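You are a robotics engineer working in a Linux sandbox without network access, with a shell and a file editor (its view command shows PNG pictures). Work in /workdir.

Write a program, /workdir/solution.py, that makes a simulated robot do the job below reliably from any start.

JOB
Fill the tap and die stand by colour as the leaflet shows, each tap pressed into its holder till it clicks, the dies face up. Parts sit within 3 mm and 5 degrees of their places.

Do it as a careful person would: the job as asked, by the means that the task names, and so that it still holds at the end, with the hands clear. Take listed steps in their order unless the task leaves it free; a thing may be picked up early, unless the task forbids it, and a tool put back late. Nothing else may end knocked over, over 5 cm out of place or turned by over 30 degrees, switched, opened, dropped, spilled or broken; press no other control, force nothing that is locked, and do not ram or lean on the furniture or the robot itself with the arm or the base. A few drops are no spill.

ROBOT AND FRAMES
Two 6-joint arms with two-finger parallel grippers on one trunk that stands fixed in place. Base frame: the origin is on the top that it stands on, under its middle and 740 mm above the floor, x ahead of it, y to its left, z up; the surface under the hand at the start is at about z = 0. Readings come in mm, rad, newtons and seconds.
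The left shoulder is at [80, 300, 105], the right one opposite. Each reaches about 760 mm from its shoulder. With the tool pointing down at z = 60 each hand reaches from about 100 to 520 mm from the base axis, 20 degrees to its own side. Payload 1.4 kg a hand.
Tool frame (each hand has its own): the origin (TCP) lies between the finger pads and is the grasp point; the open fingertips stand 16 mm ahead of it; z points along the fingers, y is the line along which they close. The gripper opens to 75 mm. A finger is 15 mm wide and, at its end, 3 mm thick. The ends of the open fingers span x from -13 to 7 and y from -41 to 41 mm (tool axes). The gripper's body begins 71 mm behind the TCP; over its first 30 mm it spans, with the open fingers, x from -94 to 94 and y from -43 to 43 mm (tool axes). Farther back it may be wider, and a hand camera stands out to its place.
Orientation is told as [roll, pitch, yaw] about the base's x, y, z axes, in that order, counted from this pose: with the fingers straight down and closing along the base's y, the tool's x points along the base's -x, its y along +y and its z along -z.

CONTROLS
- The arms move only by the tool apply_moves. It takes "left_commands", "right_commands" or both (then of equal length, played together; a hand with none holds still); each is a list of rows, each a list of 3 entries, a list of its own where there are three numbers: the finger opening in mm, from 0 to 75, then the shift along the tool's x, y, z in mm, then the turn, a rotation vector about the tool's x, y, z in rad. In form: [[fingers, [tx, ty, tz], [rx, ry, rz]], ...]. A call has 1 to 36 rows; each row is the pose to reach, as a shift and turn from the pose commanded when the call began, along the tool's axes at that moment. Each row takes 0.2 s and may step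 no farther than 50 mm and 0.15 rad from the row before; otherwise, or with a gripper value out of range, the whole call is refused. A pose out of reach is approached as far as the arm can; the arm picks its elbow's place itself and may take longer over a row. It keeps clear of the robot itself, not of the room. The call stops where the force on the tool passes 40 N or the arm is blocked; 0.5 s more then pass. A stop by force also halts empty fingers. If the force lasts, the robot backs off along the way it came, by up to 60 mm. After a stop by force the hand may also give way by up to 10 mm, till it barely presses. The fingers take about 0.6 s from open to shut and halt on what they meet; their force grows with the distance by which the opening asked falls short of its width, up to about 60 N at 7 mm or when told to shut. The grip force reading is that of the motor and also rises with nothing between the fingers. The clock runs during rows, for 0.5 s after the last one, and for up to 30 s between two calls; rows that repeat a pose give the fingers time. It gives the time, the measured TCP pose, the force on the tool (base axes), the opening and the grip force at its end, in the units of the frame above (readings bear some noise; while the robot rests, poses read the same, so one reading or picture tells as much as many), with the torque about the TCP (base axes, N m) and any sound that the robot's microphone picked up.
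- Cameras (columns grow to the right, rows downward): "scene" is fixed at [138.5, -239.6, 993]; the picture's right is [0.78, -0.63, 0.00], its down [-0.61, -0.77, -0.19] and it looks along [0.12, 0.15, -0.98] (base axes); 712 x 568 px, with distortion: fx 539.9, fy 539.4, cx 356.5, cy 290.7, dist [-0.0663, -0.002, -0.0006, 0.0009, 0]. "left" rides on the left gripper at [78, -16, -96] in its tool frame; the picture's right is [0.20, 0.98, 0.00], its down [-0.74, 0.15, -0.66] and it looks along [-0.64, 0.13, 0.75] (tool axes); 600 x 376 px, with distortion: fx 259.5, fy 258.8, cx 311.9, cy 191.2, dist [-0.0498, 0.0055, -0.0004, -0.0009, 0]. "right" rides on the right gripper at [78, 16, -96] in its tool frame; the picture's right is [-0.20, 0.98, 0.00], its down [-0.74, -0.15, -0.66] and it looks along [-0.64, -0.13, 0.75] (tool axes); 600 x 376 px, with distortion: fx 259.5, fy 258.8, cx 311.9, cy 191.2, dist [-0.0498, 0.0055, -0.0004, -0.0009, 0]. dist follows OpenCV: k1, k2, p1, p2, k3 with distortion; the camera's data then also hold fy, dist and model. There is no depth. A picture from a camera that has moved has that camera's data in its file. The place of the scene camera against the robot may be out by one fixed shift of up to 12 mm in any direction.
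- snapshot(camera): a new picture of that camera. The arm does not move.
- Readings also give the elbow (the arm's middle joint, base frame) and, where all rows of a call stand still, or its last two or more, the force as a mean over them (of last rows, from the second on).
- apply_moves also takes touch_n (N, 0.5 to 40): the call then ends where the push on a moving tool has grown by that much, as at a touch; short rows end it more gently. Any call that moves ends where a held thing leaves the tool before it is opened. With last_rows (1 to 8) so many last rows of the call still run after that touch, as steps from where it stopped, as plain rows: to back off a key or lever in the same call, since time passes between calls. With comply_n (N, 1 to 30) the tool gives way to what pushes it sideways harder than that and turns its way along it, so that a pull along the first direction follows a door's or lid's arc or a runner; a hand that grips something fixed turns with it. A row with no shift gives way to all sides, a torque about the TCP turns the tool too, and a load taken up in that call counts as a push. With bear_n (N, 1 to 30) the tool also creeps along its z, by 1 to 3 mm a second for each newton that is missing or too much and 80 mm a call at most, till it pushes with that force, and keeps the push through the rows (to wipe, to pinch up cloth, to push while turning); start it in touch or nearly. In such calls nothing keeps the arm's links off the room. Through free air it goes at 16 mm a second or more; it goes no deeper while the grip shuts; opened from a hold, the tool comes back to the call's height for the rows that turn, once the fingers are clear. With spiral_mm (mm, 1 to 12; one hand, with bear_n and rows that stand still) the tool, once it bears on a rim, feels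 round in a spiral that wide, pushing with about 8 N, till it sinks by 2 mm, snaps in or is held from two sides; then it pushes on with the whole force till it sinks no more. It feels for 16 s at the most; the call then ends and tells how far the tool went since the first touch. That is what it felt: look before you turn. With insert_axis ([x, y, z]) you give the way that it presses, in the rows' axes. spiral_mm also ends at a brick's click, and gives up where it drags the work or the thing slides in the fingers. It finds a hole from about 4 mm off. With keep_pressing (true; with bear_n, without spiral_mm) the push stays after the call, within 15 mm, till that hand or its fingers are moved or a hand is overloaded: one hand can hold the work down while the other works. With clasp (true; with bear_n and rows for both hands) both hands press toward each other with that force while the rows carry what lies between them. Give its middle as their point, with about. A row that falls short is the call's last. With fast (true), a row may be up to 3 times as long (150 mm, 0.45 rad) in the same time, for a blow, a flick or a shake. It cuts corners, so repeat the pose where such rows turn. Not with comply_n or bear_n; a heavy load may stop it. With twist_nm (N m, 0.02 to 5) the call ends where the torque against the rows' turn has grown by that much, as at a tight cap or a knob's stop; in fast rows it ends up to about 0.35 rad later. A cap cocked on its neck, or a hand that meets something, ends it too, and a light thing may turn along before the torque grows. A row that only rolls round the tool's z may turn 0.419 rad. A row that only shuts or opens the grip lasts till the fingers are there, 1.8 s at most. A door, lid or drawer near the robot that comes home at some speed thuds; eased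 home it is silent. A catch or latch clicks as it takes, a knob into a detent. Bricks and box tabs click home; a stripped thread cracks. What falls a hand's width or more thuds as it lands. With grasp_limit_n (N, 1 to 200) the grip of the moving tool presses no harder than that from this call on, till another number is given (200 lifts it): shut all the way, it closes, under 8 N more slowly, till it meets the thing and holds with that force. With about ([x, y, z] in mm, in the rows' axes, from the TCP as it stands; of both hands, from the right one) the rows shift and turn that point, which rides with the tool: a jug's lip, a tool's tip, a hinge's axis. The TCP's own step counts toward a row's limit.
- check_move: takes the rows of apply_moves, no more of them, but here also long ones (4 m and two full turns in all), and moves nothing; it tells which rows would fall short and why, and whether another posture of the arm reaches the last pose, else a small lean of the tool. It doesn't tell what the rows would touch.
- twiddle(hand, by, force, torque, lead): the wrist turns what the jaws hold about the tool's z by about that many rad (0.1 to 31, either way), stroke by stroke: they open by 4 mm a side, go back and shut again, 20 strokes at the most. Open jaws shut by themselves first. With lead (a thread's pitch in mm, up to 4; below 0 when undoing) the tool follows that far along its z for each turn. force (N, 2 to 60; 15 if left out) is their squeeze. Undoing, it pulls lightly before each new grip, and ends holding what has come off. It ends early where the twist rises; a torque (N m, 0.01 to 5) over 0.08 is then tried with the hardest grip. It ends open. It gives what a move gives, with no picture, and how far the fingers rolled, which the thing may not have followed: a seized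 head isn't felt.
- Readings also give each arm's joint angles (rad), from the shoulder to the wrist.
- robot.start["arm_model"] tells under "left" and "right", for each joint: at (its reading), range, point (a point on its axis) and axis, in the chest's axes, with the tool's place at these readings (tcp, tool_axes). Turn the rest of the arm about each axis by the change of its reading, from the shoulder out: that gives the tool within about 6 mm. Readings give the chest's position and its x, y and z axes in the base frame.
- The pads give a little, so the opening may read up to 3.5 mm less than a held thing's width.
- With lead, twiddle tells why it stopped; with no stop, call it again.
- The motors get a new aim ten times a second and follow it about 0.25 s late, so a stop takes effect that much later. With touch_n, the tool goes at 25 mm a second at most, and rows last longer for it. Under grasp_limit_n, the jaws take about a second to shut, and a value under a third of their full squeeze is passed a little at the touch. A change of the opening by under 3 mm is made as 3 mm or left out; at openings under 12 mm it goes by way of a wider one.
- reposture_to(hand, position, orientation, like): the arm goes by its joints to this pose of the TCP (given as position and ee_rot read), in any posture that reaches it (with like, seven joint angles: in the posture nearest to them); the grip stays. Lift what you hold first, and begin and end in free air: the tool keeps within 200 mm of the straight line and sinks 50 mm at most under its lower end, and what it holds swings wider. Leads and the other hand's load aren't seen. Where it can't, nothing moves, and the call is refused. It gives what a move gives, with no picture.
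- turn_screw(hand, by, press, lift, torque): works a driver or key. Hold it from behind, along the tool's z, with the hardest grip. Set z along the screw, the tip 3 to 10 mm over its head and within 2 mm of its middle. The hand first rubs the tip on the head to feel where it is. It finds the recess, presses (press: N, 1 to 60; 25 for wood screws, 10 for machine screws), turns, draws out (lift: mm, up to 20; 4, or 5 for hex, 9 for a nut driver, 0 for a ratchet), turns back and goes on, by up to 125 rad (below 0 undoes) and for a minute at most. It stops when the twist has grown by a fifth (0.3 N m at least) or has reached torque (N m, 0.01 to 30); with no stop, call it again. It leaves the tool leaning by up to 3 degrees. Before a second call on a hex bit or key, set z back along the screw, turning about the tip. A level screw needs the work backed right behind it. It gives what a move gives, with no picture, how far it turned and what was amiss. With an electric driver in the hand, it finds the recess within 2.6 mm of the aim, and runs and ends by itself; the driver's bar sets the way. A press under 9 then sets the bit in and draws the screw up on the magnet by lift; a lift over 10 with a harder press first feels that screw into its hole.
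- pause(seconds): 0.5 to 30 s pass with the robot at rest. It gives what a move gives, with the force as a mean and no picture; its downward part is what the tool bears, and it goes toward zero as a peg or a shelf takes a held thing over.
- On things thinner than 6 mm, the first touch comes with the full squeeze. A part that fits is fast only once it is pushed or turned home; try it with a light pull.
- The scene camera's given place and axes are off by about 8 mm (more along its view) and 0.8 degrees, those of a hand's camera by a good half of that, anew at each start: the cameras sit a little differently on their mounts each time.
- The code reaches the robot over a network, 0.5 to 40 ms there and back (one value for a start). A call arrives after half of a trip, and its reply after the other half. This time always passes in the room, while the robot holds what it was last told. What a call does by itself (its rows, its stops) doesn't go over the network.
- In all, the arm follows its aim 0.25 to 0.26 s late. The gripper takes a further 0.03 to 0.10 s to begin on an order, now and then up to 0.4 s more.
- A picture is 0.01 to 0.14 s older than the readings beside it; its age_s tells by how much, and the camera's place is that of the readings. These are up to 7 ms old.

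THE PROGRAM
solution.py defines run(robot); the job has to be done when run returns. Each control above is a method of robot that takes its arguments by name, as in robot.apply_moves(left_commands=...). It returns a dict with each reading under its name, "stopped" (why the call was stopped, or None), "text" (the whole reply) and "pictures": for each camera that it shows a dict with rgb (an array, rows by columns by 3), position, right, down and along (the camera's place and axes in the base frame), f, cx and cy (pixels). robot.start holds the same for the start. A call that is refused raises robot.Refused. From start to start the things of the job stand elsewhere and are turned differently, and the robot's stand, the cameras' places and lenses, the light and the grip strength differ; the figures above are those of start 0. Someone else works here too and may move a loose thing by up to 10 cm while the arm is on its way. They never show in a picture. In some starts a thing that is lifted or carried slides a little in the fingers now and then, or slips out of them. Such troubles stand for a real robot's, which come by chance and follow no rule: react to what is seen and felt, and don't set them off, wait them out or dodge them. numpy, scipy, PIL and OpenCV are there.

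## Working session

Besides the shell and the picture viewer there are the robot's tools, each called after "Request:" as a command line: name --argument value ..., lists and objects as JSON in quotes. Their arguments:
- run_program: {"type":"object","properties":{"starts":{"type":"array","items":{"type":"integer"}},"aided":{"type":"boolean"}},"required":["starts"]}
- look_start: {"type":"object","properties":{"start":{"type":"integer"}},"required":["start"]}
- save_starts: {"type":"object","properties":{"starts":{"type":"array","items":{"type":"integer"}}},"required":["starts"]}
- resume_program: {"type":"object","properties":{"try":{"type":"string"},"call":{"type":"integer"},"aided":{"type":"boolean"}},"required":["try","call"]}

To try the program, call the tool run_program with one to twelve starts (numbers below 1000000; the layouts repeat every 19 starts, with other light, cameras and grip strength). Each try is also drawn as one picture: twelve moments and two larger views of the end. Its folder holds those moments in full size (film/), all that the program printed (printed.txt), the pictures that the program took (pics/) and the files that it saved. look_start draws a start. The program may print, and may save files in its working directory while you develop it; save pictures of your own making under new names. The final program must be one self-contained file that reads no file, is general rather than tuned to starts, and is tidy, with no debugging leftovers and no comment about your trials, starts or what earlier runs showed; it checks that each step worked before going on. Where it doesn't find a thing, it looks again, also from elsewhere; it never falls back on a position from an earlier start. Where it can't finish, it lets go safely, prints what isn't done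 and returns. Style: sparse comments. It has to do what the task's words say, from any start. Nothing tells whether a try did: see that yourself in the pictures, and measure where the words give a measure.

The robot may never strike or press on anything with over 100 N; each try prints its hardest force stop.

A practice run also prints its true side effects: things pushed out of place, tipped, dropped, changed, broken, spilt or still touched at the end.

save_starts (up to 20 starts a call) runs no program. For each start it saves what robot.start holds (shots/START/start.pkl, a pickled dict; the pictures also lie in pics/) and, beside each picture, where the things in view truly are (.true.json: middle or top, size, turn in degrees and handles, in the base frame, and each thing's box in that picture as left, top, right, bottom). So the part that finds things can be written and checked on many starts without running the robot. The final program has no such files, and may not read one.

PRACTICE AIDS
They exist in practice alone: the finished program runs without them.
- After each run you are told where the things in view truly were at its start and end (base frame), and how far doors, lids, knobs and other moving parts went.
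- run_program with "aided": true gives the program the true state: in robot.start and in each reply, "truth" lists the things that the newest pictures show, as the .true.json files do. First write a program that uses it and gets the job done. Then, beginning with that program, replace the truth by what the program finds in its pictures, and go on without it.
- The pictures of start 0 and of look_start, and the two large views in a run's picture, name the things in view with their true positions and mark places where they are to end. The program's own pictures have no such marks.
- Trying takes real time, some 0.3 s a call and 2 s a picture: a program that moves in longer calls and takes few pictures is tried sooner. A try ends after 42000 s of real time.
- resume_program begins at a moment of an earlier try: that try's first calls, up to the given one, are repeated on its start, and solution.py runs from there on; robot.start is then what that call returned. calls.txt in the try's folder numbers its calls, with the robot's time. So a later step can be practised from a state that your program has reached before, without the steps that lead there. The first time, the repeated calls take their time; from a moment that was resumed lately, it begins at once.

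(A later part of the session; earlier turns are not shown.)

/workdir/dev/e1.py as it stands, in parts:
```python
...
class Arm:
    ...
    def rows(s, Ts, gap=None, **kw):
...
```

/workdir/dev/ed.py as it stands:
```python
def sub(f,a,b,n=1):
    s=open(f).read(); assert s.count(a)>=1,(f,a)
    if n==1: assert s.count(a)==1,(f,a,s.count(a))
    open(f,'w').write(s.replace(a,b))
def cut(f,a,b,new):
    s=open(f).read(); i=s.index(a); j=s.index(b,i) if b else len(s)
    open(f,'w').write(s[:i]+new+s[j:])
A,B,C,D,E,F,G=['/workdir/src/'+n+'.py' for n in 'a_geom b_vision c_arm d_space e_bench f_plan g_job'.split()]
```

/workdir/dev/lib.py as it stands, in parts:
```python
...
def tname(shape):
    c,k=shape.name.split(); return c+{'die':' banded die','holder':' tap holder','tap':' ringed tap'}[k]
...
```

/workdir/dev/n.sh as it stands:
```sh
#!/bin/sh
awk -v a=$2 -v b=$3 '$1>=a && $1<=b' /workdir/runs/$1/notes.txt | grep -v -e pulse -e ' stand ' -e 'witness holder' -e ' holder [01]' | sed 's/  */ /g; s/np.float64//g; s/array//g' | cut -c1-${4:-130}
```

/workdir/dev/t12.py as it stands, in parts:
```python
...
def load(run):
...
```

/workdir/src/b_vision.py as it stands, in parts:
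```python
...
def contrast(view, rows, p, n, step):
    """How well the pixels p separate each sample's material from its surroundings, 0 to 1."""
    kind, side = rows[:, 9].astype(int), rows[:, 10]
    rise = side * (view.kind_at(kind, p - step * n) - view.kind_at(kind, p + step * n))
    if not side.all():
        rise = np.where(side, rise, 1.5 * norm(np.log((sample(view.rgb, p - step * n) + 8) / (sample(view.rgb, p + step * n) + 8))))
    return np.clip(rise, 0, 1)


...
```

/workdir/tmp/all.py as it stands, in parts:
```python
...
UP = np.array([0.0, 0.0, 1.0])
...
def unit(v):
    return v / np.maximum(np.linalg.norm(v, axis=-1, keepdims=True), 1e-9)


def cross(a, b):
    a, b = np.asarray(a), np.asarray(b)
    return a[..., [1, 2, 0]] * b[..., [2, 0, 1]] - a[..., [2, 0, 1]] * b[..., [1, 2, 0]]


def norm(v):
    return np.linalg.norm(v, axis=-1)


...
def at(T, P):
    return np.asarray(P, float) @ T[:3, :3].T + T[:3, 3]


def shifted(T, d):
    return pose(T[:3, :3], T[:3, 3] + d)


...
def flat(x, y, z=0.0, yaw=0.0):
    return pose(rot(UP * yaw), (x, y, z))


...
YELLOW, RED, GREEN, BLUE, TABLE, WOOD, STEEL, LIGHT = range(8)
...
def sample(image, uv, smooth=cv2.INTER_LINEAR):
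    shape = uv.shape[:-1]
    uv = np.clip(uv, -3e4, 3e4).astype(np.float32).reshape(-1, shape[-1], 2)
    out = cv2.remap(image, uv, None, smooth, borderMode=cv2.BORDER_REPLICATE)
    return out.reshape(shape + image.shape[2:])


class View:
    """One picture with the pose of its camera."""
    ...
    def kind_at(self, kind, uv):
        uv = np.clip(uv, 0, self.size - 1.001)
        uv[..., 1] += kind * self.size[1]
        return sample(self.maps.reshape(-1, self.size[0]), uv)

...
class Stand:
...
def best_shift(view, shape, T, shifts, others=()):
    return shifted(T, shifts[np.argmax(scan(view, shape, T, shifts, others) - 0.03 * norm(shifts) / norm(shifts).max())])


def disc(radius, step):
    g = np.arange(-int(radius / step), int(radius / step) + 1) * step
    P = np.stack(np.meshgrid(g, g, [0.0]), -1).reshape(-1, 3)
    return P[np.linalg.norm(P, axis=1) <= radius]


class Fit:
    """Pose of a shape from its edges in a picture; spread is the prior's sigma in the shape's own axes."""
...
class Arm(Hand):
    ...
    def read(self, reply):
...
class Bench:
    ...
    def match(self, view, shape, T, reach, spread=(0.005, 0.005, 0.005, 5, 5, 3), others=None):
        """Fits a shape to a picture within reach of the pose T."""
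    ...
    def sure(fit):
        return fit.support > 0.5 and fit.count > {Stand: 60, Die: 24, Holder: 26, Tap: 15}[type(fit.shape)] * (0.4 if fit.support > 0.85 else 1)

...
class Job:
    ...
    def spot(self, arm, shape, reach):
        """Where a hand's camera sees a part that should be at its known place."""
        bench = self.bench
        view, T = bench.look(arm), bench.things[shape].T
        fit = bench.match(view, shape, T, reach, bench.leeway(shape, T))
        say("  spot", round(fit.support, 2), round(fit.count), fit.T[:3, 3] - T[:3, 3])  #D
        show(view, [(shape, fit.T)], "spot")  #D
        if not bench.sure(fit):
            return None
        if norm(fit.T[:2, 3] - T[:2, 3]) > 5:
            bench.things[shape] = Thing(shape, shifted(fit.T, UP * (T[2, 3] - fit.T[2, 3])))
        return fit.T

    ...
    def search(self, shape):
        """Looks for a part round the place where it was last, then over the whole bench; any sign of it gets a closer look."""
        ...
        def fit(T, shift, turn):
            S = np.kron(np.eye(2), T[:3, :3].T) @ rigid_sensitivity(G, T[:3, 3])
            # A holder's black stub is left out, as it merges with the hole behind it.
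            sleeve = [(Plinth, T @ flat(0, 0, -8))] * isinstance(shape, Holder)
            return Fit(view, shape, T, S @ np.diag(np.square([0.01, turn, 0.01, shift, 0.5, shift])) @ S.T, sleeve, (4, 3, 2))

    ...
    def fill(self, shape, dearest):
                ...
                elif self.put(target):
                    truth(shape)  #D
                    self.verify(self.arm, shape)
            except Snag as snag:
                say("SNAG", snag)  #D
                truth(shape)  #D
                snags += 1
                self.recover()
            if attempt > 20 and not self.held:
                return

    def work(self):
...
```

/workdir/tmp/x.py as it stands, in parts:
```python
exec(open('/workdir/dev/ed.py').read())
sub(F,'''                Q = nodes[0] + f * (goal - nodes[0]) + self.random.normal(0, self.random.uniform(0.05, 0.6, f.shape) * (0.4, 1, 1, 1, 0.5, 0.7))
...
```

View /workdir/tmp/a.png

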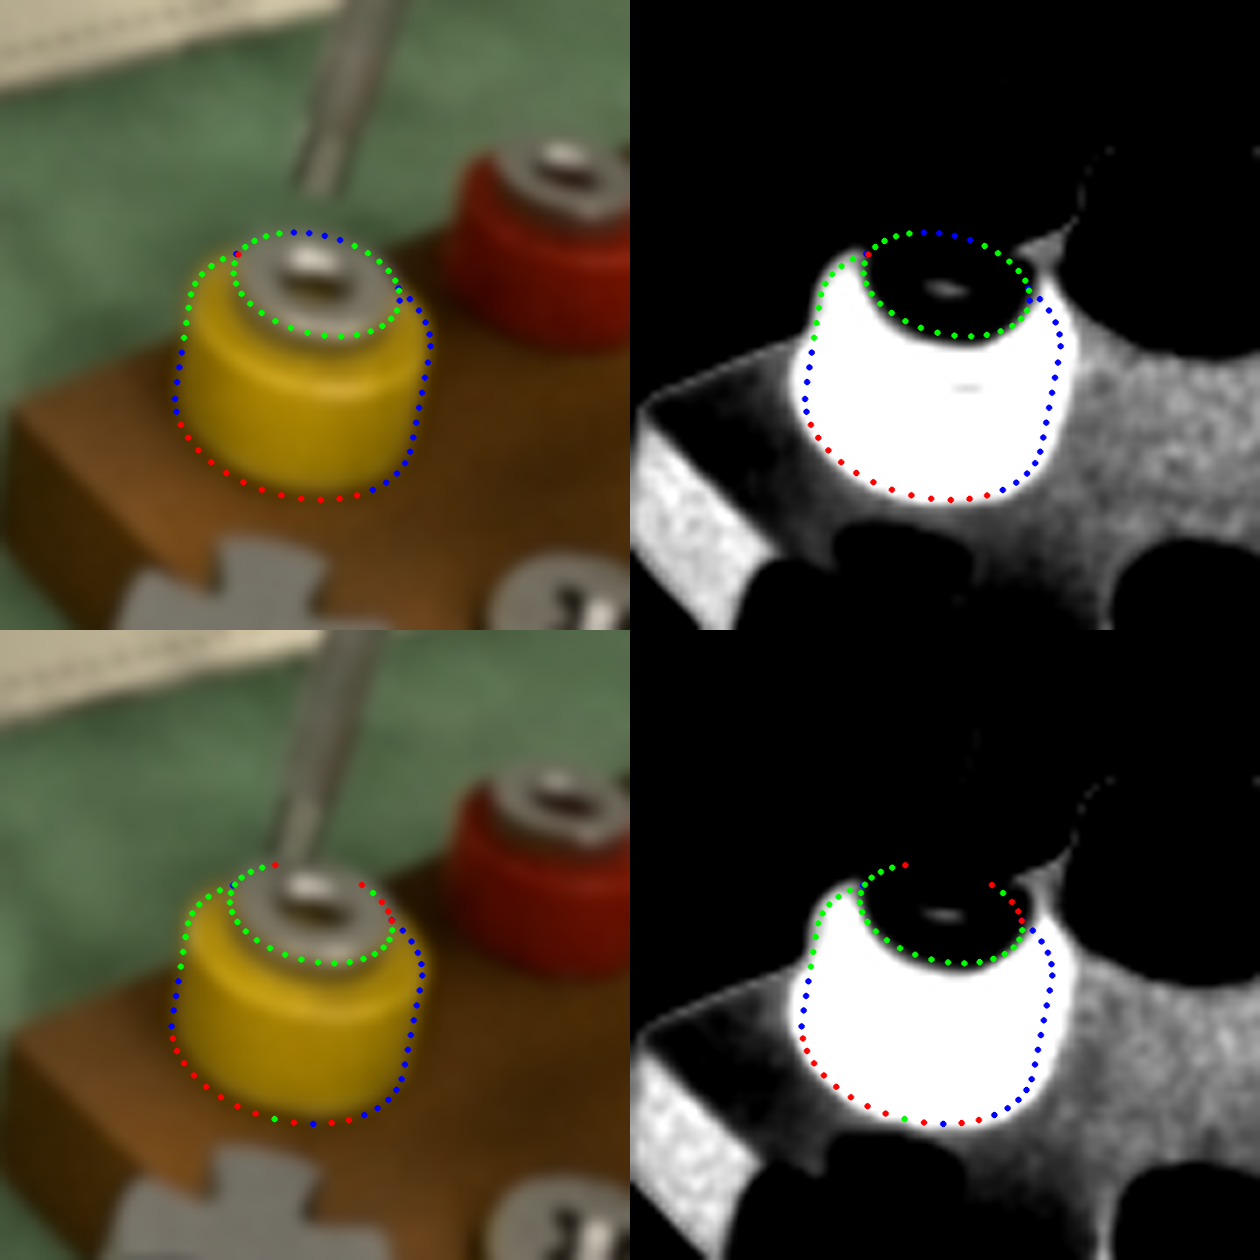

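```bash
cd /workdir && export OMP_NUM_THREADS=1 OPENBLAS_NUM_THREADS=1 && cat > dev/t74.py <<'E'
exec(open('/workdir/dev/lib.py').read())
S={s.name:s for s in [k(c) for k in (Die,Holder,Tap) for c in range(4)]+[Stand()]}
old=contrast
def new(view, rows, p, n, step):
    kind, side = rows[:, 9].astype(int), rows[:, 10]
    inner = view.kind_at(kind, p - step * n)
    rise = side * (inner - view.kind_at(kind, p + step * n))
    if (kind == YELLOW).any():
        rise = np.maximum(rise, (kind == YELLOW) * inner * (np.log((sample(view.rgb, p - step * n) + 8) / (sample(view.rgb, p + step * n) + 8))[..., 1] - 0.1))
    if not side.all():
        rise = np.where(side, rise, 1.5 * norm(np.log((sample(view.rgb, p - step * n) + 8) / (sample(view.rgb, p + step * n) + 8))))
    return np.clip(rise, 0, 1)
for run in sys.argv[1:]:
  for d in sorted(glob.glob(f'/workdir/runs/{run}*')):
    if not os.path.exists(d+'/shown.pkl'): continue
    log=pickle.load(open(d+'/log.pkl','rb')); shown=pickle.load(open(d+'/shown.pkl','rb')); res={}
    for n,tag,T,items in shown:
        if tag not in('witness','seat','seated','spot'): continue
        hs=[(S[a],P) for a,P in items if a.startswith('yellow') and (tag in('seated','spot') or a=='yellow holder')]
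        if not hs: continue
        name=list(log[n][2]['pictures'])[0]; v=View(log[n][2]['pictures'][name]); v.T=T
        h,P=hs[0]; others=[(S[a],Q) for a,Q in items if a!=h.name and a!='stand']+[(Plinth,flat(*P[:2,3]))]*(h.name!='yellow die' and tag!='spot')
        out=[]
        for contrast in (old,new):
            f=Fit(v,h,best_shift(v,h,shifted(P,(1.5,-1.5,0)),disc(5,1),others),(0.003,0.003,0.003,3,3,2),others,(4,3,2)); out.append(f)
        res.setdefault(tag[:7]+' '+h.name[7:10],[]).append((out[0].support,out[1].support,norm(cross(out[0].T[:3,3]-out[1].T[:3,3],unit(v.eye-P[:3,3])))))
    print(d[-12:],'; '.join('%s %.2f>%.2f %.1f'%(k,*np.mean(r,0)) for k,r in sorted(res.items()) if k!='seat die'))
E
python3 dev/t74.py 022 023 025
```

```text
022_start292 seat hol 0.55>0.59 0.2; seated die 0.80>0.80 0.0; seated hol 0.82>0.85 0.1; seated tap 0.83>0.83 0.0; spot die 0.93>0.93 0.0; spot hol 0.82>0.82 0.0; spot tap 0.77>0.77 0.0
022_start293 seat hol 0.38>0.42 0.9; seated die 0.88>0.88 0.0; seated hol 0.84>0.89 0.0; seated tap 0.80>0.80 0.0; spot die 0.98>0.98 0.0; spot hol 0.90>0.90 0.0; spot tap 0.81>0.81 0.0; witness hol 0.71>0.91 0.4
022_start294 seat hol 0.44>0.50 0.3; seated die 0.85>0.86 0.0; seated hol 0.68>0.87 0.3; seated tap 0.81>0.81 0.1; spot die 0.96>0.96 0.0; spot hol 0.66>0.66 0.0; spot tap 0.79>0.79 0.0; witness hol 0.69>0.92 1.0
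022_start299 seat hol 0.39>0.54 1.1; seated die 0.83>0.86 0.0; seated hol 0.63>0.82 0.6; seated tap 0.70>0.71 0.0; spot die 0.94>0.94 0.0; spot hol 0.89>0.93 0.0; spot tap 0.73>0.73 0.0; witness hol 0.75>0.96 0.4
023_start300 seated die 0.80>0.84 0.0; spot die 0.93>0.93 0.0
023_start301 seat hol 0.37>0.48 1.3; seated die 0.88>0.90 0.0; seated hol 0.68>0.84 0.7; seated tap 0.80>0.81 0.0; spot die 0.96>0.96 0.0; spot hol 0.90>0.93 0.0; spot tap 0.79>0.79 0.0; witness hol 0.70>0.93 0.8
023_start302 seat hol 0.38>0.44 0.9; seated die 0.85>0.87 0.0; seated hol 0.80>0.92 0.1; seated tap 0.80>0.80 0.0; spot die 0.94>0.94 0.0; spot hol 0.90>0.93 0.0; spot tap 0.79>0.79 0.0; witness hol 0.65>0.95 0.6
023_start303 seat hol 0.45>0.47 0.3; seated die 0.83>0.84 0.0; seated hol 0.70>0.83 0.2; seated tap 0.74>0.74 0.0; spot die 0.95>0.95 0.0; spot hol 0.92>0.92 0.0; spot tap 0.79>0.79 0.0; witness hol 0.77>0.94 0.9
025_start295 seat hol 0.30>0.34 0.8; seated die 0.87>0.87 0.0; seated hol 0.65>0.84 0.8; seated tap 0.79>0.79 0.0; spot die 0.85>0.85 0.0; spot hol 0.80>0.80 0.0; spot tap 0.78>0.78 0.0; witness hol 0.53>0.90 1.1
025_start297 seat hol 0.40>0.44 0.7; seated die 0.92>0.92 0.0; seated hol 0.74>0.89 0.8; seated tap 0.76>0.78 0.0; spot die 0.65>0.65 0.0; spot hol 0.85>0.85 0.0; spot tap 0.78>0.78 0.0; witness hol 0.53>0.71 0.6
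025_start298 seat hol 0.41>0.47 1.4; seated die 0.84>0.84 0.0; seated hol 0.78>0.84 0.3; seated tap 0.78>0.78 0.0; spot die 0.92>0.92 0.0; spot hol 0.86>0.86 0.0; spot tap 0.74>0.74 0.0; witness hol 0.79>0.80 0.2
025_start319 seat hol 0.23>0.25 0.9; seated die 0.84>0.85 0.0; seated hol 0.75>0.83 0.0; seated tap 0.76>0.76 0.0; spot die 0.94>0.94 0.0; spot hol 0.96>0.97 0.0; spot tap 0.75>0.75 0.0; witness hol 0.62>0.89 1.6
```

```bash
cd /workdir && export OMP_NUM_THREADS=1 OPENBLAS_NUM_THREADS=1 && python3 - <<'E'
s=open('dev/t74.py').read(); s=s[:s.index('for run in sys.argv')]
s+='''
allr=[]
for run in sys.argv[1:]:
  for d in sorted(glob.glob(f'/workdir/runs/{run}*')):
    if not os.path.exists(d+'/shown.pkl'): continue
    log=pickle.load(open(d+'/log.pkl','rb')); shown=pickle.load(open(d+'/shown.pkl','rb')); res={}
    for n,tag,T,items in shown:
        if tag not in('witness','seat') or items[0][0]!='yellow tap': continue
        name=list(log[n][2]['pictures'])[0]; v=View(log[n][2]['pictures'][name]); v.T=T
        tap,Q=S[items[0][0]],items[0][1]; h,P=S[items[-1][0]],items[-1][1]
        tr={t['name']:t for t in log[n][2]['truth']}
        if tname(tap) not in tr or tname(h) not in tr: continue
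        others=[(tap,Q),(Plinth,flat(*P[:2,3]))]; out=[]
        for contrast in (old,new):
            f=Fit(v,h,P,(0.003,0.003,0.003,3,3,2) if tag=='witness' else (0.01, 0.01, 0.01, 0.8, 0.8, 0.4),others,(4,3,2))
            e=np.array(tr[tname(tap)]['centre'])-tr[tname(h)]['centre']-UP*23-(at(Q,UP*44)-at(f.T,UP*46))
            ray=unit(P[:3,3]+UP*46-v.eye); a=unit(cross(ray,UP))
            out+=[f.support,e@a,e@cross(a,ray)]
        res.setdefault(tag,[]).append(out)
    for k,r in res.items(): print(d[-12:],k,len(r),np.median(r,0)); allr.append((k,np.median(r,0)))
for k in ('seat','witness'): print(k,np.sqrt(np.mean([r**2 for t,r in allr if t==k],0)))
'''
open('dev/t75.py','w').write(s)
E
python3 dev/t75.py 021 022 023 025
```

```text
021_start286 witness 3 [0.64 0.11 0.62 0.93 0.11 1.23]
021_start286 seat 3 [0.09 0.89 0.52 0.09 1.01 0.42]
021_start288 witness 2 [0.6  0.53 1.47 0.89 0.23 1.67]
021_start288 seat 4 [ 0.1   0.15 -0.3   0.13 -0.43  0.27]
021_start289 witness 2 [0.81 0.13 0.98 0.86 0.1  1.02]
021_start289 seat 2 [ 0.08 -0.34  1.55  0.1  -0.59  1.77]
021_start290 witness 2 [ 0.67 -0.15  1.29  0.94 -0.19  1.51]
021_start290 seat 2 [ 0.08 -0.36  0.12  0.08 -0.35  0.11]
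022_start292 seat 3 [0.09 0.82 1.25 0.09 0.94 1.21]
022_start293 witness 4 [ 0.68 -0.29  0.66  0.92 -0.3   0.77]
022_start293 seat 4 [ 0.09 -0.33  0.46  0.1  -0.85  0.54]
022_start294 witness 3 [0.71 0.22 0.41 0.92 0.01 0.78]
022_start294 seat 3 [ 0.17  0.07 -0.13  0.17  0.07 -0.13]
022_start299 witness 2 [0.75 0.67 0.74 0.96 0.66 0.93]
022_start299 seat 2 [ 0.11  0.47 -0.47  0.11 -0.38 -0.27]
023_start301 witness 3 [0.71 0.19 0.65 0.93 0.14 0.92]
023_start301 seat 3 [ 0.12 -0.14 -0.03  0.12 -0.06  0.1 ]
023_start302 witness 3 [ 0.6  -0.29  0.37  0.97 -0.35  0.67]
023_start302 seat 3 [ 0.09 -0.98  0.64  0.1  -0.    0.06]
023_start303 witness 3 [0.76 0.35 1.06 0.94 0.35 1.44]
023_start303 seat 3 [ 0.17  1.09 -0.51  0.17  1.09 -0.51]
025_start295 witness 1 [ 0.53  0.32  1.01  0.89 -0.27  1.29]
025_start295 seat 5 [ 0.11 -0.25  1.63  0.16 -0.72  1.75]
025_start297 witness 3 [ 0.51  0.73 -0.22  0.71  0.88  0.27]
025_start297 seat 3 [ 0.12 -1.18  0.82  0.1  -1.07  0.69]
025_start298 witness 3 [0.76 0.27 0.62 0.8  0.3  0.7 ]
025_start298 seat 3 [ 0.09  0.19 -0.5   0.09 -0.04 -0.55]
025_start319 seat 25 [ 0.07 -0.71  0.57  0.08 -0.64  0.4 ]
025_start319 witness 12 [0.63 0.11 0.69 0.89 0.24 1.32]
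seat [0.11 0.65 0.79 0.12 0.67 0.8 ]
witness [0.67 0.37 0.84 0.9  0.37 1.1 ]
```

```bash
cd /workdir && export OMP_NUM_THREADS=1 OPENBLAS_NUM_THREADS=1 && python3 - <<'E'
exec(open('dev/ed.py').read())
cut(B,'''    rise = side * (view.kind_at(kind, p - step * n)''','''    return np.clip(rise, 0, 1)''','''    inner, outer = p - step * n, p + step * n
    inside = view.kind_at(kind, inner)
    rise = side * (inside - view.kind_at(kind, outer))
    if not side.all() or YELLOW in kind:
        drop = np.log((sample(view.rgb, inner) + 8) / (sample(view.rgb, outer) + 8))
        # Shaded wood looks yellow too, but is darker than the paint.
        rise = np.where(kind == YELLOW, np.maximum(rise, inside * (drop[..., 1] - 0.1)), rise)
        rise = np.where(side, rise, 1.5 * norm(drop))
''')
sub(G,'''            if attempt > 20 and not self.held:
                return
''','')
sub(G,'''        if not bench.sure(fit):
            return held
        view.T = shifted''','''        if fit.support < 0.45 or fit.count < 15:
            return held
        view.T = shifted''')
E
sed -n '/^def contrast/,/^def trace/p' src/b_vision.py; cat dev/smoke.py | head -40; timeout 500 python3 dev/smoke.py 015_start203 2 2>&1 | tail -8; sh dev/mk.sh dev/rec.py dev/e10.py
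```

```text
def contrast(view, rows, p, n, step):
    """How well the pixels p separate each sample's material from its surroundings, 0 to 1."""
    kind, side = rows[:, 9].astype(int), rows[:, 10]
    inner, outer = p - step * n, p + step * n
    inside = view.kind_at(kind, inner)
    rise = side * (inside - view.kind_at(kind, outer))
    if not side.all() or YELLOW in kind:
        drop = np.log((sample(view.rgb, inner) + 8) / (sample(view.rgb, outer) + 8))
        # Shaded wood looks yellow too, but is darker than the paint.
        rise = np.where(kind == YELLOW, np.maximum(rise, inside * (drop[..., 1] - 0.1)), rise)
        rise = np.where(side, rise, 1.5 * norm(drop))
    return np.clip(rise, 0, 1)


def trace(view, T, rows, reach):
exec(open('/workdir/dev/lib.py').read())
run=sys.argv[1] if len(sys.argv)>1 else '013_start95'
class Loose(Replay):
    def __getattr__(s,name):
        def call(**kw):
            key=kw.get('camera') or list(kw)[0]
            for j in range(s.i+1,min(s.i+40,len(s.log))):
                n,k,r=s.log[j]
                if n==name and (k.get('camera') or list(k)[0])==key: s.i=j; return r
            raise KeyboardInterrupt
        return call
save_state=lambda job:None
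REC=Recorder(Loose(run)); t=time.time()
try: Job(REC).work()
except KeyboardInterrupt: pass
print('\n'.join(NOTES[-int(sys.argv[2]) if len(sys.argv)>2 else -6:])); print(len(REC.log),time.time()-t)
  47   TRUE yellow banded die [526.0, 75.0, 6.0] tilt 0 [0.0, 11.0]
  47 red die right (yaw 87 tilt 20) 6.7 [ 338.52 -166.21   22.  ]
50 50.81109642982483
2235 solution.py
```

Request:
run_program --starts '[319,285,311,321]' --aided true

```text
start 319: the program ran to its end; ended at 701 s after 496 calls; force stops 0; side effects: none; picture: runs/026_start319/film.png
truly, at the start (base frame, mm): yellow tap holder middle [163.0, -246.0, 23.0], turned -96.0 degrees; yellow banded die middle [466.0, 190.0, 6.0], turned 85.0 degrees; red tap holder middle [437.0, -343.0, 23.0], turned 8.0 degrees; red banded die middle [280.0, 145.0, 7.0], turned -102.0 degrees; green tap holder middle [279.0, -352.0, 23.0], turned -157.0 degrees; green banded die middle [383.0, 155.0, 9.0], turned -84.0 degrees; blue tap holder middle [431.0, -265.0, 23.0], turned -86.0 degrees; blue banded die middle [44.0, 110.0, 11.0], turned 98.0 degrees; yellow ringed tap middle [323.0, 63.0, 49.0], turned -94.0 degrees; red ringed tap middle [193.0, 72.0, 54.0], turned -94.0 degrees; green ringed tap middle [388.0, 59.0, 61.0], turned -94.0 degrees; blue ringed tap middle [258.0, 68.0, 64.0], turned -94.0 degrees; knurled nut middle [307.0, 388.0, 86.0], turned -90.0 degrees; scrap tray middle [307.0, 261.0, 15.0], turned -90.0 degrees; chaser middle [331.0, 409.0, 45.0], turned -45.0 degrees; pipe guide middle [307.0, 433.0, 77.0], turned -90.0 degrees
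truly, at the end (base frame, mm): yellow tap holder middle [356.0, -50.0, 29.0], turned -135.0 degrees; yellow banded die middle [297.0, -50.0, 27.0], turned 43.0 degrees; red tap holder middle [357.0, -115.0, 29.0], turned 61.0 degrees; red banded die middle [297.0, -115.0, 29.0], turned 162.0 degrees; green tap holder middle [357.0, -181.0, 29.0], turned 180.0 degrees; green banded die middle [297.0, -182.0, 31.0], turned -35.0 degrees; blue tap holder middle [357.0, -254.0, 29.0], turned 170.0 degrees; blue banded die middle [297.0, -254.0, 33.0], turned -164.0 degrees; yellow ringed tap middle [356.0, -50.0, 72.0], turned -133.0 degrees; red ringed tap middle [357.0, -115.0, 77.0], turned -134.0 degrees; green ringed tap middle [357.0, -181.0, 84.0], turned -121.0 degrees; blue ringed tap middle [357.0, -254.0, 87.0], turned -146.0 degrees; knurled nut middle [307.0, 388.0, 86.0], turned -90.0 degrees; pipe guide middle [307.0, 433.0, 77.0], turned -90.0 degrees; chaser middle [283.0, 409.0, 45.0], turned -135.0 degrees; die head cover middle [307.0, 433.0, 71.0], turned -90.0 degrees
All dies, holders and taps are in place.
real time 931

start 285: the program ran to its end; ended at 709 s after 522 calls; force stops 0; side effects: none; picture: runs/026_start285/film.png
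truly, at the start (base frame, mm): yellow tap holder middle [290.0, -361.0, 23.0], turned 132.0 degrees; yellow banded die middle [612.0, 63.0, 6.0], turned -15.0 degrees; red tap holder middle [514.0, -192.0, 23.0], turned -66.0 degrees; red banded die middle [226.0, 153.0, 7.0], turned -102.0 degrees; green tap holder middle [177.0, -210.0, 23.0], turned 175.0 degrees; green banded die middle [418.0, 154.0, 9.0], turned 21.0 degrees; blue tap holder middle [508.0, -326.0, 23.0], turned -82.0 degrees; blue banded die middle [186.0, 59.0, 11.0], turned -77.0 degrees; yellow ringed tap middle [393.0, 54.0, 49.0], turned -82.0 degrees; red ringed tap middle [264.0, 36.0, 54.0], turned -82.0 degrees; green ringed tap middle [457.0, 63.0, 61.0], turned -82.0 degrees; blue ringed tap middle [329.0, 45.0, 64.0], turned -82.0 degrees; knurled nut middle [357.0, 388.0, 86.0], turned -90.0 degrees; scrap tray middle [357.0, 261.0, 15.0], turned -90.0 degrees; chaser middle [333.0, 409.0, 45.0], turned -135.0 degrees; pipe guide middle [357.0, 433.0, 77.0], turned -90.0 degrees
truly, at the end (base frame, mm): yellow tap holder middle [407.0, -50.0, 29.0], turned -105.0 degrees; yellow banded die middle [347.0, -51.0, 27.0], turned -6.0 degrees; red tap holder middle [407.0, -115.0, 29.0], turned -28.0 degrees; red banded die middle [348.0, -115.0, 29.0], turned -127.0 degrees; green tap holder middle [407.0, -182.0, 29.0], turned 143.0 degrees; green banded die middle [347.0, -182.0, 31.0], turned -112.0 degrees; blue tap holder middle [407.0, -254.0, 29.0], turned -71.0 degrees; blue banded die middle [347.0, -254.0, 33.0], turned 161.0 degrees; yellow ringed tap middle [407.0, -50.0, 72.0], turned -83.0 degrees; red ringed tap middle [407.0, -115.0, 77.0], turned -78.0 degrees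; green ringed tap middle [407.0, -182.0, 84.0], turned -104.0 degrees; blue ringed tap middle [407.0, -254.0, 87.0], turned -126.0 degrees; draining block middle [361.0, 50.0, 14.0], turned -82.0 degrees; die head leaflet middle [666.0, 378.0, 133.0], turned -90.0 degrees; tap set leaflet middle [667.0, -207.0, 133.0], turned -93.0 degrees
All dies, holders and taps are in place.
real time 890

start 311: the program ran to its end; ended at 854 s after 540 calls; force stops 0; side effects: none; picture: runs/026_start311/film.png
truly, at the start (base frame, mm): yellow tap holder middle [323.0, -386.0, 23.0], turned -74.0 degrees; yellow banded die middle [341.0, 188.0, 6.0], turned -76.0 degrees; red tap holder middle [399.0, -154.0, 23.0], turned 154.0 degrees; red banded die middle [267.0, 127.0, 7.0], turned 98.0 degrees; green tap holder middle [183.0, -362.0, 23.0], turned 143.0 degrees; green banded die middle [447.0, 117.0, 9.0], turned -125.0 degrees; blue tap holder middle [372.0, -238.0, 23.0], turned -161.0 degrees; blue banded die middle [8.0, 100.0, 11.0], turned 53.0 degrees; yellow ringed tap middle [302.0, 56.0, 49.0], turned -90.0 degrees; red ringed tap middle [172.0, 56.0, 54.0], turned -90.0 degrees; green ringed tap middle [367.0, 56.0, 61.0], turned -90.0 degrees; blue ringed tap middle [237.0, 56.0, 64.0], turned -90.0 degrees; knurled nut middle [257.0, 388.0, 86.0], turned -90.0 degrees; chaser middle [281.0, 409.0, 45.0], turned -45.0 degrees; scrap tray middle [257.0, 261.0, 15.0], turned -90.0 degrees; die head leaflet middle [566.0, 378.0, 133.0], turned -90.0 degrees
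truly, at the end (base frame, mm): yellow tap holder middle [307.0, -50.0, 29.0], turned -141.0 degrees; red tap holder middle [307.0, -115.0, 29.0], turned -157.0 degrees; red banded die middle [247.0, -115.0, 29.0], turned -96.0 degrees; green tap holder middle [307.0, -182.0, 29.0], turned 77.0 degrees; green banded die middle [247.0, -182.0, 31.0], turned 168.0 degrees; blue tap holder middle [306.0, -254.0, 29.0], turned -160.0 degrees; blue banded die middle [247.0, -254.0, 33.0], turned -127.0 degrees; yellow ringed tap middle [307.0, -50.0, 72.0], turned -109.0 degrees; red ringed tap middle [307.0, -115.0, 77.0], turned -142.0 degrees; green ringed tap middle [307.0, -182.0, 84.0], turned -114.0 degrees; blue ringed tap middle [306.0, -254.0, 87.0], turned -142.0 degrees; knurled nut middle [257.0, 388.0, 86.0], turned -90.0 degrees; pipe guide middle [257.0, 433.0, 77.0], turned -90.0 degrees; die head cover middle [257.0, 433.0, 71.0], turned -90.0 degrees; chaser middle [281.0, 409.0, 45.0], turned -45.0 degrees; scrap tray middle [257.0, 261.0, 15.0], turned -90.0 degrees
All dies, holders and taps are in place.
real time 1080

start 321: the program ran to its end; ended at 843 s after 548 calls; force stops 0; side effects: none; picture: runs/026_start321/film.png
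truly, at the start (base frame, mm): yellow tap holder middle [344.0, -419.0, 23.0], turned -1.0 degrees; yellow banded die middle [663.0, 6.0, 6.0], turned -27.0 degrees; red tap holder middle [493.0, -341.0, 23.0], turned 150.0 degrees; red banded die middle [346.0, 85.0, 7.0], turned -70.0 degrees; green tap holder middle [207.0, -247.0, 23.0], turned 82.0 degrees; green banded die middle [540.0, 35.0, 9.0], turned -71.0 degrees; blue tap holder middle [486.0, -436.0, 23.0], turned 61.0 degrees; blue banded die middle [154.0, 183.0, 11.0], turned 77.0 degrees; yellow ringed tap middle [321.0, 1.0, 49.0], turned -83.0 degrees; red ringed tap middle [192.0, -16.0, 54.0], turned -83.0 degrees; green ringed tap middle [385.0, 9.0, 61.0], turned -83.0 degrees; blue ringed tap middle [256.0, -8.0, 64.0], turned -83.0 degrees; knurled nut middle [357.0, 338.0, 86.0], turned -90.0 degrees; pipe guide middle [357.0, 383.0, 77.0], turned -90.0 degrees; die head cover middle [357.0, 383.0, 71.0], turned -90.0 degrees; chaser middle [381.0, 407.0, 45.0], turned 45.0 degrees
truly, at the end (base frame, mm): yellow tap holder middle [407.0, -100.0, 29.0], turned 27.0 degrees; yellow banded die middle [346.0, -100.0, 27.0], turned -8.0 degrees; red tap holder middle [407.0, -166.0, 29.0], turned -159.0 degrees; red banded die middle [347.0, -165.0, 29.0], turned -62.0 degrees; green tap holder middle [407.0, -232.0, 29.0], turned 73.0 degrees; green banded die middle [347.0, -232.0, 31.0], turned -94.0 degrees; blue tap holder middle [407.0, -304.0, 29.0], turned 163.0 degrees; blue banded die middle [347.0, -304.0, 33.0], turned -90.0 degrees; yellow ringed tap middle [407.0, -100.0, 72.0], turned -89.0 degrees; red ringed tap middle [407.0, -166.0, 77.0], turned -153.0 degrees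; green ringed tap middle [407.0, -232.0, 84.0], turned -114.0 degrees; blue ringed tap middle [407.0, -304.0, 87.0], turned -145.0 degrees; knurled nut middle [357.0, 338.0, 86.0], turned -90.0 degrees; die head cover middle [357.0, 383.0, 71.0], turned -90.0 degrees; scrap tray middle [357.0, 211.0, 15.0], turned -90.0 degrees; draining block middle [288.0, -3.0, 14.0], turned -83.0 degrees
All dies, holders and taps are in place.
real time 1062
```

```bash
cd /workdir && export OMP_NUM_THREADS=1 OPENBLAS_NUM_THREADS=1 && python3 dev/sum.py 026 150 | head -90; grep -n "TRUE yellow banded" runs/026_start311/notes.txt; grep -n "seated? yellow die" runs/026_start311/notes.txt
```

```text
== 026_start285 All dies, holders and taps are in place. | real time 890
42 yd l-47/40 c11.4 m0 l0  56 SLID 0.94 29 [-0. 0.3 1.2] [ 2.4 42.2 -3.3]; 64 yd l-74/10 c4.4 m4 l1  ; 97 rd l-29/20 c6.0 m3 l1  ; 135 gd l-10/0 c11.4 m0 l0  147 SNAG the grasp missed; 147 bd r130/0 c2.9 m4 l1  ; 175 gd l-94/20 c12.2 m0 l0  178 SNAG the part is not where it was 186 found [466.2 182.5 9. ] 0; 186 gd l7/20 c8.9 m0 l0  ; 207 gd r98/0 c2.9 m2 l1  ; 231 yh r-87/27 c8.9 m3 l1  ; 257 rh r0/20 c4.4 m4 l1  ; 293 gh r2/0 c2.9 m3 l1  ; 321 bh r-3/20 c3.7 m3 l1  ; 349 yt r34/20 c3.8 m2 l1 18.8c ; 387 rt r22/20 c3.2 m4 l1 23.2c ; 435 gt r42/32 c9.0 m4 l1 18.8c ; 481 bt r52/20 c2.9 m2 l1 18.8c 
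== 026_start311 All dies, holders and taps are in place. | real time 1080
42 yd l-10/10 c3.8 m3 l1  ; 66 rd l19/-10 c10.6 m3 l1  ; 95 gd r71/27 c12.3 m0 l0  98 SNAG the part is not where it was 107 found [513.7 63.7 9. ] 0; 107 gd l-43/48 c35.6 m0 l0  118 SLID 0.99 32 [ 2.4 -0.2 0.2] [ 1.2 -62.4 -1.2]; 125 gd r178/-10 c8.0 m2 l1  ; 153 bd l137/-10 c17.8 m0 l0  154 SNAG no clear way; 156 bd l17/-20 c21.4 m0 l0  161 REMARK None ["left hand out of reach, approached as far as the arm can: row 1 (row 1: the arm would meet the robot's body; short by 7.0 mm and 0.0 164 SNAG the arm was stopped; 166 bd l-82/36 c21.2 m0 l0  ; 189 bd l-139/20 c14.3 m0 l0  ; 214 bd l-129/27 c14.9 m0 l0  ; 233 bd r3/10 c6.2 m2 l1  ; 256 yh r29/-10 c6.8 m2 l1  267 SLID 0.97 60 [-0. 0.2 2.4] [-1.9 2.1 -0.4]; 282 rh r0/10 c3.3 m3 l1  ; 311 gh r31/0 c3.5 m2 l1  ; 336 bh r0/0 c1.6 m3 l1  353 SLID 0.96 56 [-2.1 -0.1 0. ] [ 1.6 -63.7 0.1]; 367 yt r68/10 c3.4 m2 l1 14.4c ; 399 rt r85/10 c2.1 m0 l0  408 REMARK stopped in row 6 (right hand): the held thing left the tool; the commanded pose is now the measured one ['stopped in row 6 (right hand): th 408 SNAG the arm was stopped 417 found [165.4 58.1 54. ] 0; 417 rt r85/10 c2.2 m4 l1 18.8c ; 464 gt r49/20 c3.2 m2 l1 18.8c 472 SLID 0.8 32 [-1. -0.9 2.7] [ 5.7 -2.3 -2.1]; 495 bt r64/20 c2.8 m3 l1 14.4c 
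== 026_start319 All dies, holders and taps are in place. | real time 931
42 yd l-4/20 c7.1 m4 l1  ; 79 rd l3/20 c10.7 m0 l0  81 SNAG the part is not where it was 94 found [201.1 180.1 7. ] 0; 96 rd l31/20 c7.5 m3 l1  ; 120 gd l-13/10 c8.0 m0 l0  ; 144 gd l-91/10 c10.7 m0 l0  ; 161 gd r-16/0 c4.0 m3 l1  ; 190 bd r-14/-20 c13.3 m2 l1  ; 217 yh r-3/-10 c6.4 m3 l1  ; 247 rh r-20/20 c5.2 m3 l1  265 SLID 0.86 46 [-0.3 0. 0.7] [0. 8.7 0.2]; 277 gh r-3/0 c2.4 m3 l1  ; 304 bh r100/0 c5.7 m4 l1  ; 336 yt r78/20 c3.5 m3 l1 14.4c ; 373 rt r71/10 c2.6 m3 l1 18.8c ; 414 gt r48/20 c3.5 m3 l1 18.8c S0.53/1.5/0.2; 454 bt r62/20 c2.7 m2 l1 23.2c S0.0/0.0/0.0
== 026_start321 All dies, holders and taps are in place. | real time 1062
42 rd r18/10 c5.4 m2 l1  ; 67 gd l-29/27 c9.1 m0 l0  ; 100 gd l-59/27 c11.1 m0 l0  ; 123 gd r58/10 c3.3 m3 l1  ; 148 bd r91/32 c8.6 m0 l0  153 REMARK None ["right hand out of reach, approached as far as the arm can: row 3 (row 3: the arm would meet the robot's body; short by 3.0 mm and 0. 156 SNAG the arm was stopped; 160 yd l-34/48 c35.5 m0 l0  ; 183 yd l-91/20 c6.5 m3 l1  ; 209 bd r119/32 c13.1 m0 l0  ; 228 bd r72/10 c3.0 m3 l1  ; 252 yh r24/0 c4.0 m3 l1  ; 281 rh r-5/10 c4.2 m3 l1  ; 309 gh r-15/0 c2.5 m3 l1  ; 340 bh r-89/36 c10.2 m0 l0  ; 357 bh r60/10 c1.8 m2 l1  ; 385 yt r38/20 c3.5 m3 l1 14.4c ; 424 rt r90/10 c2.9 m3 l1 14.4c ; 464 gt r44/20 c2.8 m3 l1 18.8c ; 505 bt r57/20 c2.6 m3 l1 23.2c 
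26:  65   TRUE yellow banded die [247.0, -50.0, 27.0] tilt 0 [22.0, 33.0]
27:  66   seated? yellow die 0.93 51 0.89 0.6 0.4
474: 537   seated? yellow die 0.83 48 0.85 0.4 1.4
```

View /workdir/runs/026_start311/film.png

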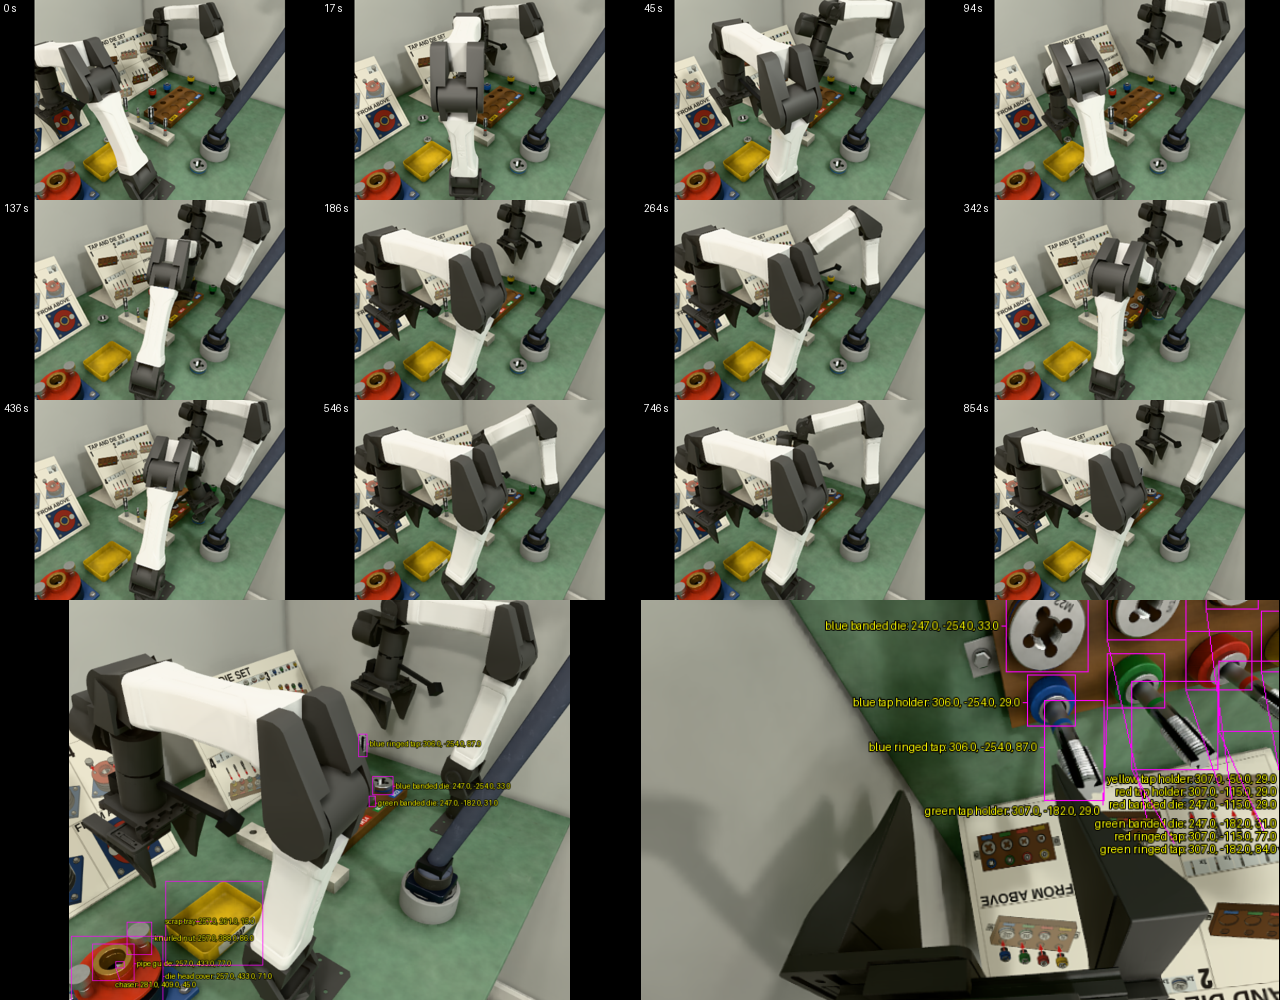

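```bash
cd /workdir && sh dev/n.sh 026_start285 135 150 170; echo; sh dev/n.sh 026_start285 175 187 170; echo; sh dev/n.sh 026_start311 399 419 200; grep -h "left the tool" runs/0{17,18,19,20,21,22,23,24,25,26}*/notes.txt | cut -c1-70; grep -l "left the tool" runs/0{17,18,19,20,21,22,23,24,25,26}*/notes.txt; grep -H "slipped out" runs/0{17,18,19,20,21,22,23,24,25,26}*/notes.txt
```

```text
 135 seated? red die 0.87 57 1.0 0.6 1.0
 135 green die left (yaw -10 tilt 0) 11.4 [135. -30. 0.]
 137 spot 0.98 47 [ 0.4 0.4 -0. ]
 139 spot 0.0 0 [-0.9 -1.8 0. ]
 139 at grasp [ -0.6 1.6 -18.7]
 143 spot 0.0 0 [0. 0. 0.]
 143 at grasp [0.4 0.8 0.1]
 144 gap 0.0 45.7
 147 SNAG the grasp missed
 147 TRUE green banded die [466.0, 185.0, 9.0] tilt 0 [0.0, 18.0]
 147 blue die right (yaw 130 tilt 0) 2.9 [ 342. -256. 22.]
 150 spot 0.94 45 [-1.9 0.1 -0.4]

 175 seated? blue die 0.98 47 1.0 0.5 0.4
 175 green die left (yaw -94 tilt 20) 12.2 [135. 30. 0.]
 178 spot 0.08 5 [-0.6 19.5 -0.1]
 178 SNAG the part is not where it was
 178 TRUE green banded die [466.0, 185.0, 9.0] tilt 0 [0.0, 18.0]
 180 locate [((0.33), ([465., 183., 9.]), 0), ((-0.04), ([737., 30., 26.]), 0), ((-0.06), ([578., 48., 71.]), 0)]
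 186 locate [((1.98), ([466., 183., 9.]), 0), ((1.68), ([466., 182., 9.]), 0), ((-0.24), ([422., 150., 71.]), 0)]
 186 found [466.2 182.5 9. ] 0
 186 TRUE green banded die [466.0, 185.0, 9.0] tilt 0 [0.0, 18.0]
 186 green die left (yaw 7 tilt 20) 8.9 [135. -30. 0.]

 399 seated? yellow tap 0.83 28 0.89 0.5 0.5
 399 red tap right (yaw 85 tilt 10) 2.1 [ 297.7 -114.9 28. ]
 401 spot 0.7 24 [ 0.1 -0.8 -0. ]
 403 spot 0.84 30 [-1.3 -0.7 -0. ]
 403 at grasp [ -0.4 3.2 -15.7]
 405 spot 0.82 30 [-0.5 -0.6 -0.2]
 405 at grasp [ 0.4 1.3 -1. ]
 406 gap 12.6 50.2
 407 in hand 0.78 30 [-0.2 -0.4 0.1] [ 3.7 -1.3 -0.6]
 408 REMARK stopped in row 6 (right hand): the held thing left the tool; the commanded pose is now the measured one ['stopped in row 6 (right hand): the held thing left the tool; the commanded pose is
 408 SNAG the arm was stopped
 408 TRUE red ringed tap [172.0, 56.0, 54.0] tilt 0 [5.0, 103.0]
 411 locate [((0.18), ([164., 56., 54.]), 0), ((0.03), ([ 189., -123., 31.]), 93), ((-0.01), ([ 190., -102., 54.]), 0)]
 417 locate [((0.66), ([165., 57., 54.]), 0), ((0.55), ([166., 58., 54.]), 0), ((-0.22), ([173., 25., 16.]), 77)]
 417 found [165.4 58.1 54. ] 0
 417 TRUE red ringed tap [172.0, 56.0, 54.0] tilt 0 [5.0, 103.0]
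 417 red tap right (yaw 85 tilt 10) 2.2 [ 297.8 -115.1 28. ]
  79 REMARK stopped in row 3 (right hand): the held thing left the too
 103 REMARK stopped in row 7 (left hand): the held thing left the tool
 155 REMARK stopped in row 5 (left hand): the held thing left the tool
 306 REMARK stopped in row 3 (right hand): the held thing left the too
 408 REMARK stopped in row 6 (right hand): the held thing left the too
runs/018_start253/notes.txt
runs/021_start286/notes.txt
runs/022_start293/notes.txt
runs/023_start302/notes.txt
runs/026_start311/notes.txtgrep: runs/024*/notes.txt: No such file or directory
grep: runs/024*/notes.txt: No such file or directory
grep: runs/024*/notes.txt: No such file or directory
```

```bash
cd /workdir && python3 - <<'E'
import glob,re
for f in sorted(glob.glob('runs/02[1-6]*/notes.txt')):
    L=open(f).read().split('\n')
    for i,l in enumerate(L):
        m=re.match(r'\s*(\d+)\s+spot (\S+) (\d+)',l)
        if m and float(m[2])<0.5 and 'at grasp' in L[i+1]:
            j=i
            while not re.search(r'gap|SNAG',L[j]): j+=1
            k=i
            while '(yaw' not in L[k]: k-=1
            print(f[5:17],l.strip()[:50],'|',L[k][5:45],'|',L[j].strip())
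E
```

```text
022_start292 546   spot 0.46 43 [ 0.5  0.1 -0.4] | green holder right (yaw 31 tilt 0) 3.4 [ | 547   gap 37.3 49.6
022_start294 272   spot 0.45 41 [ 1.1 -0.3 -0.6] | green holder right (yaw 19 tilt 0) 5.7 [ | 273   gap 37.1 53.1
025_start297 51   spot 0.43 20 [-0.5  1.   0.8] | yellow die right (yaw 139 tilt -10) 9.3  | 52   gap 28.8 50.0
026_start285 139   spot 0.0 0 [-0.9 -1.8  0. ] | green die left (yaw -10 tilt 0) 11.4 [13 | 144   gap 0.0 45.7
026_start285 143   spot 0.0 0 [0. 0. 0.] | green die left (yaw -10 tilt 0) 11.4 [13 | 144   gap 0.0 45.7
026_start285 214   spot 0.48 27 [ 2.2 -0.4  0.8] | green die right (yaw 98 tilt 0) 2.9 [ 34 | 215   gap 44.0 60.0
```

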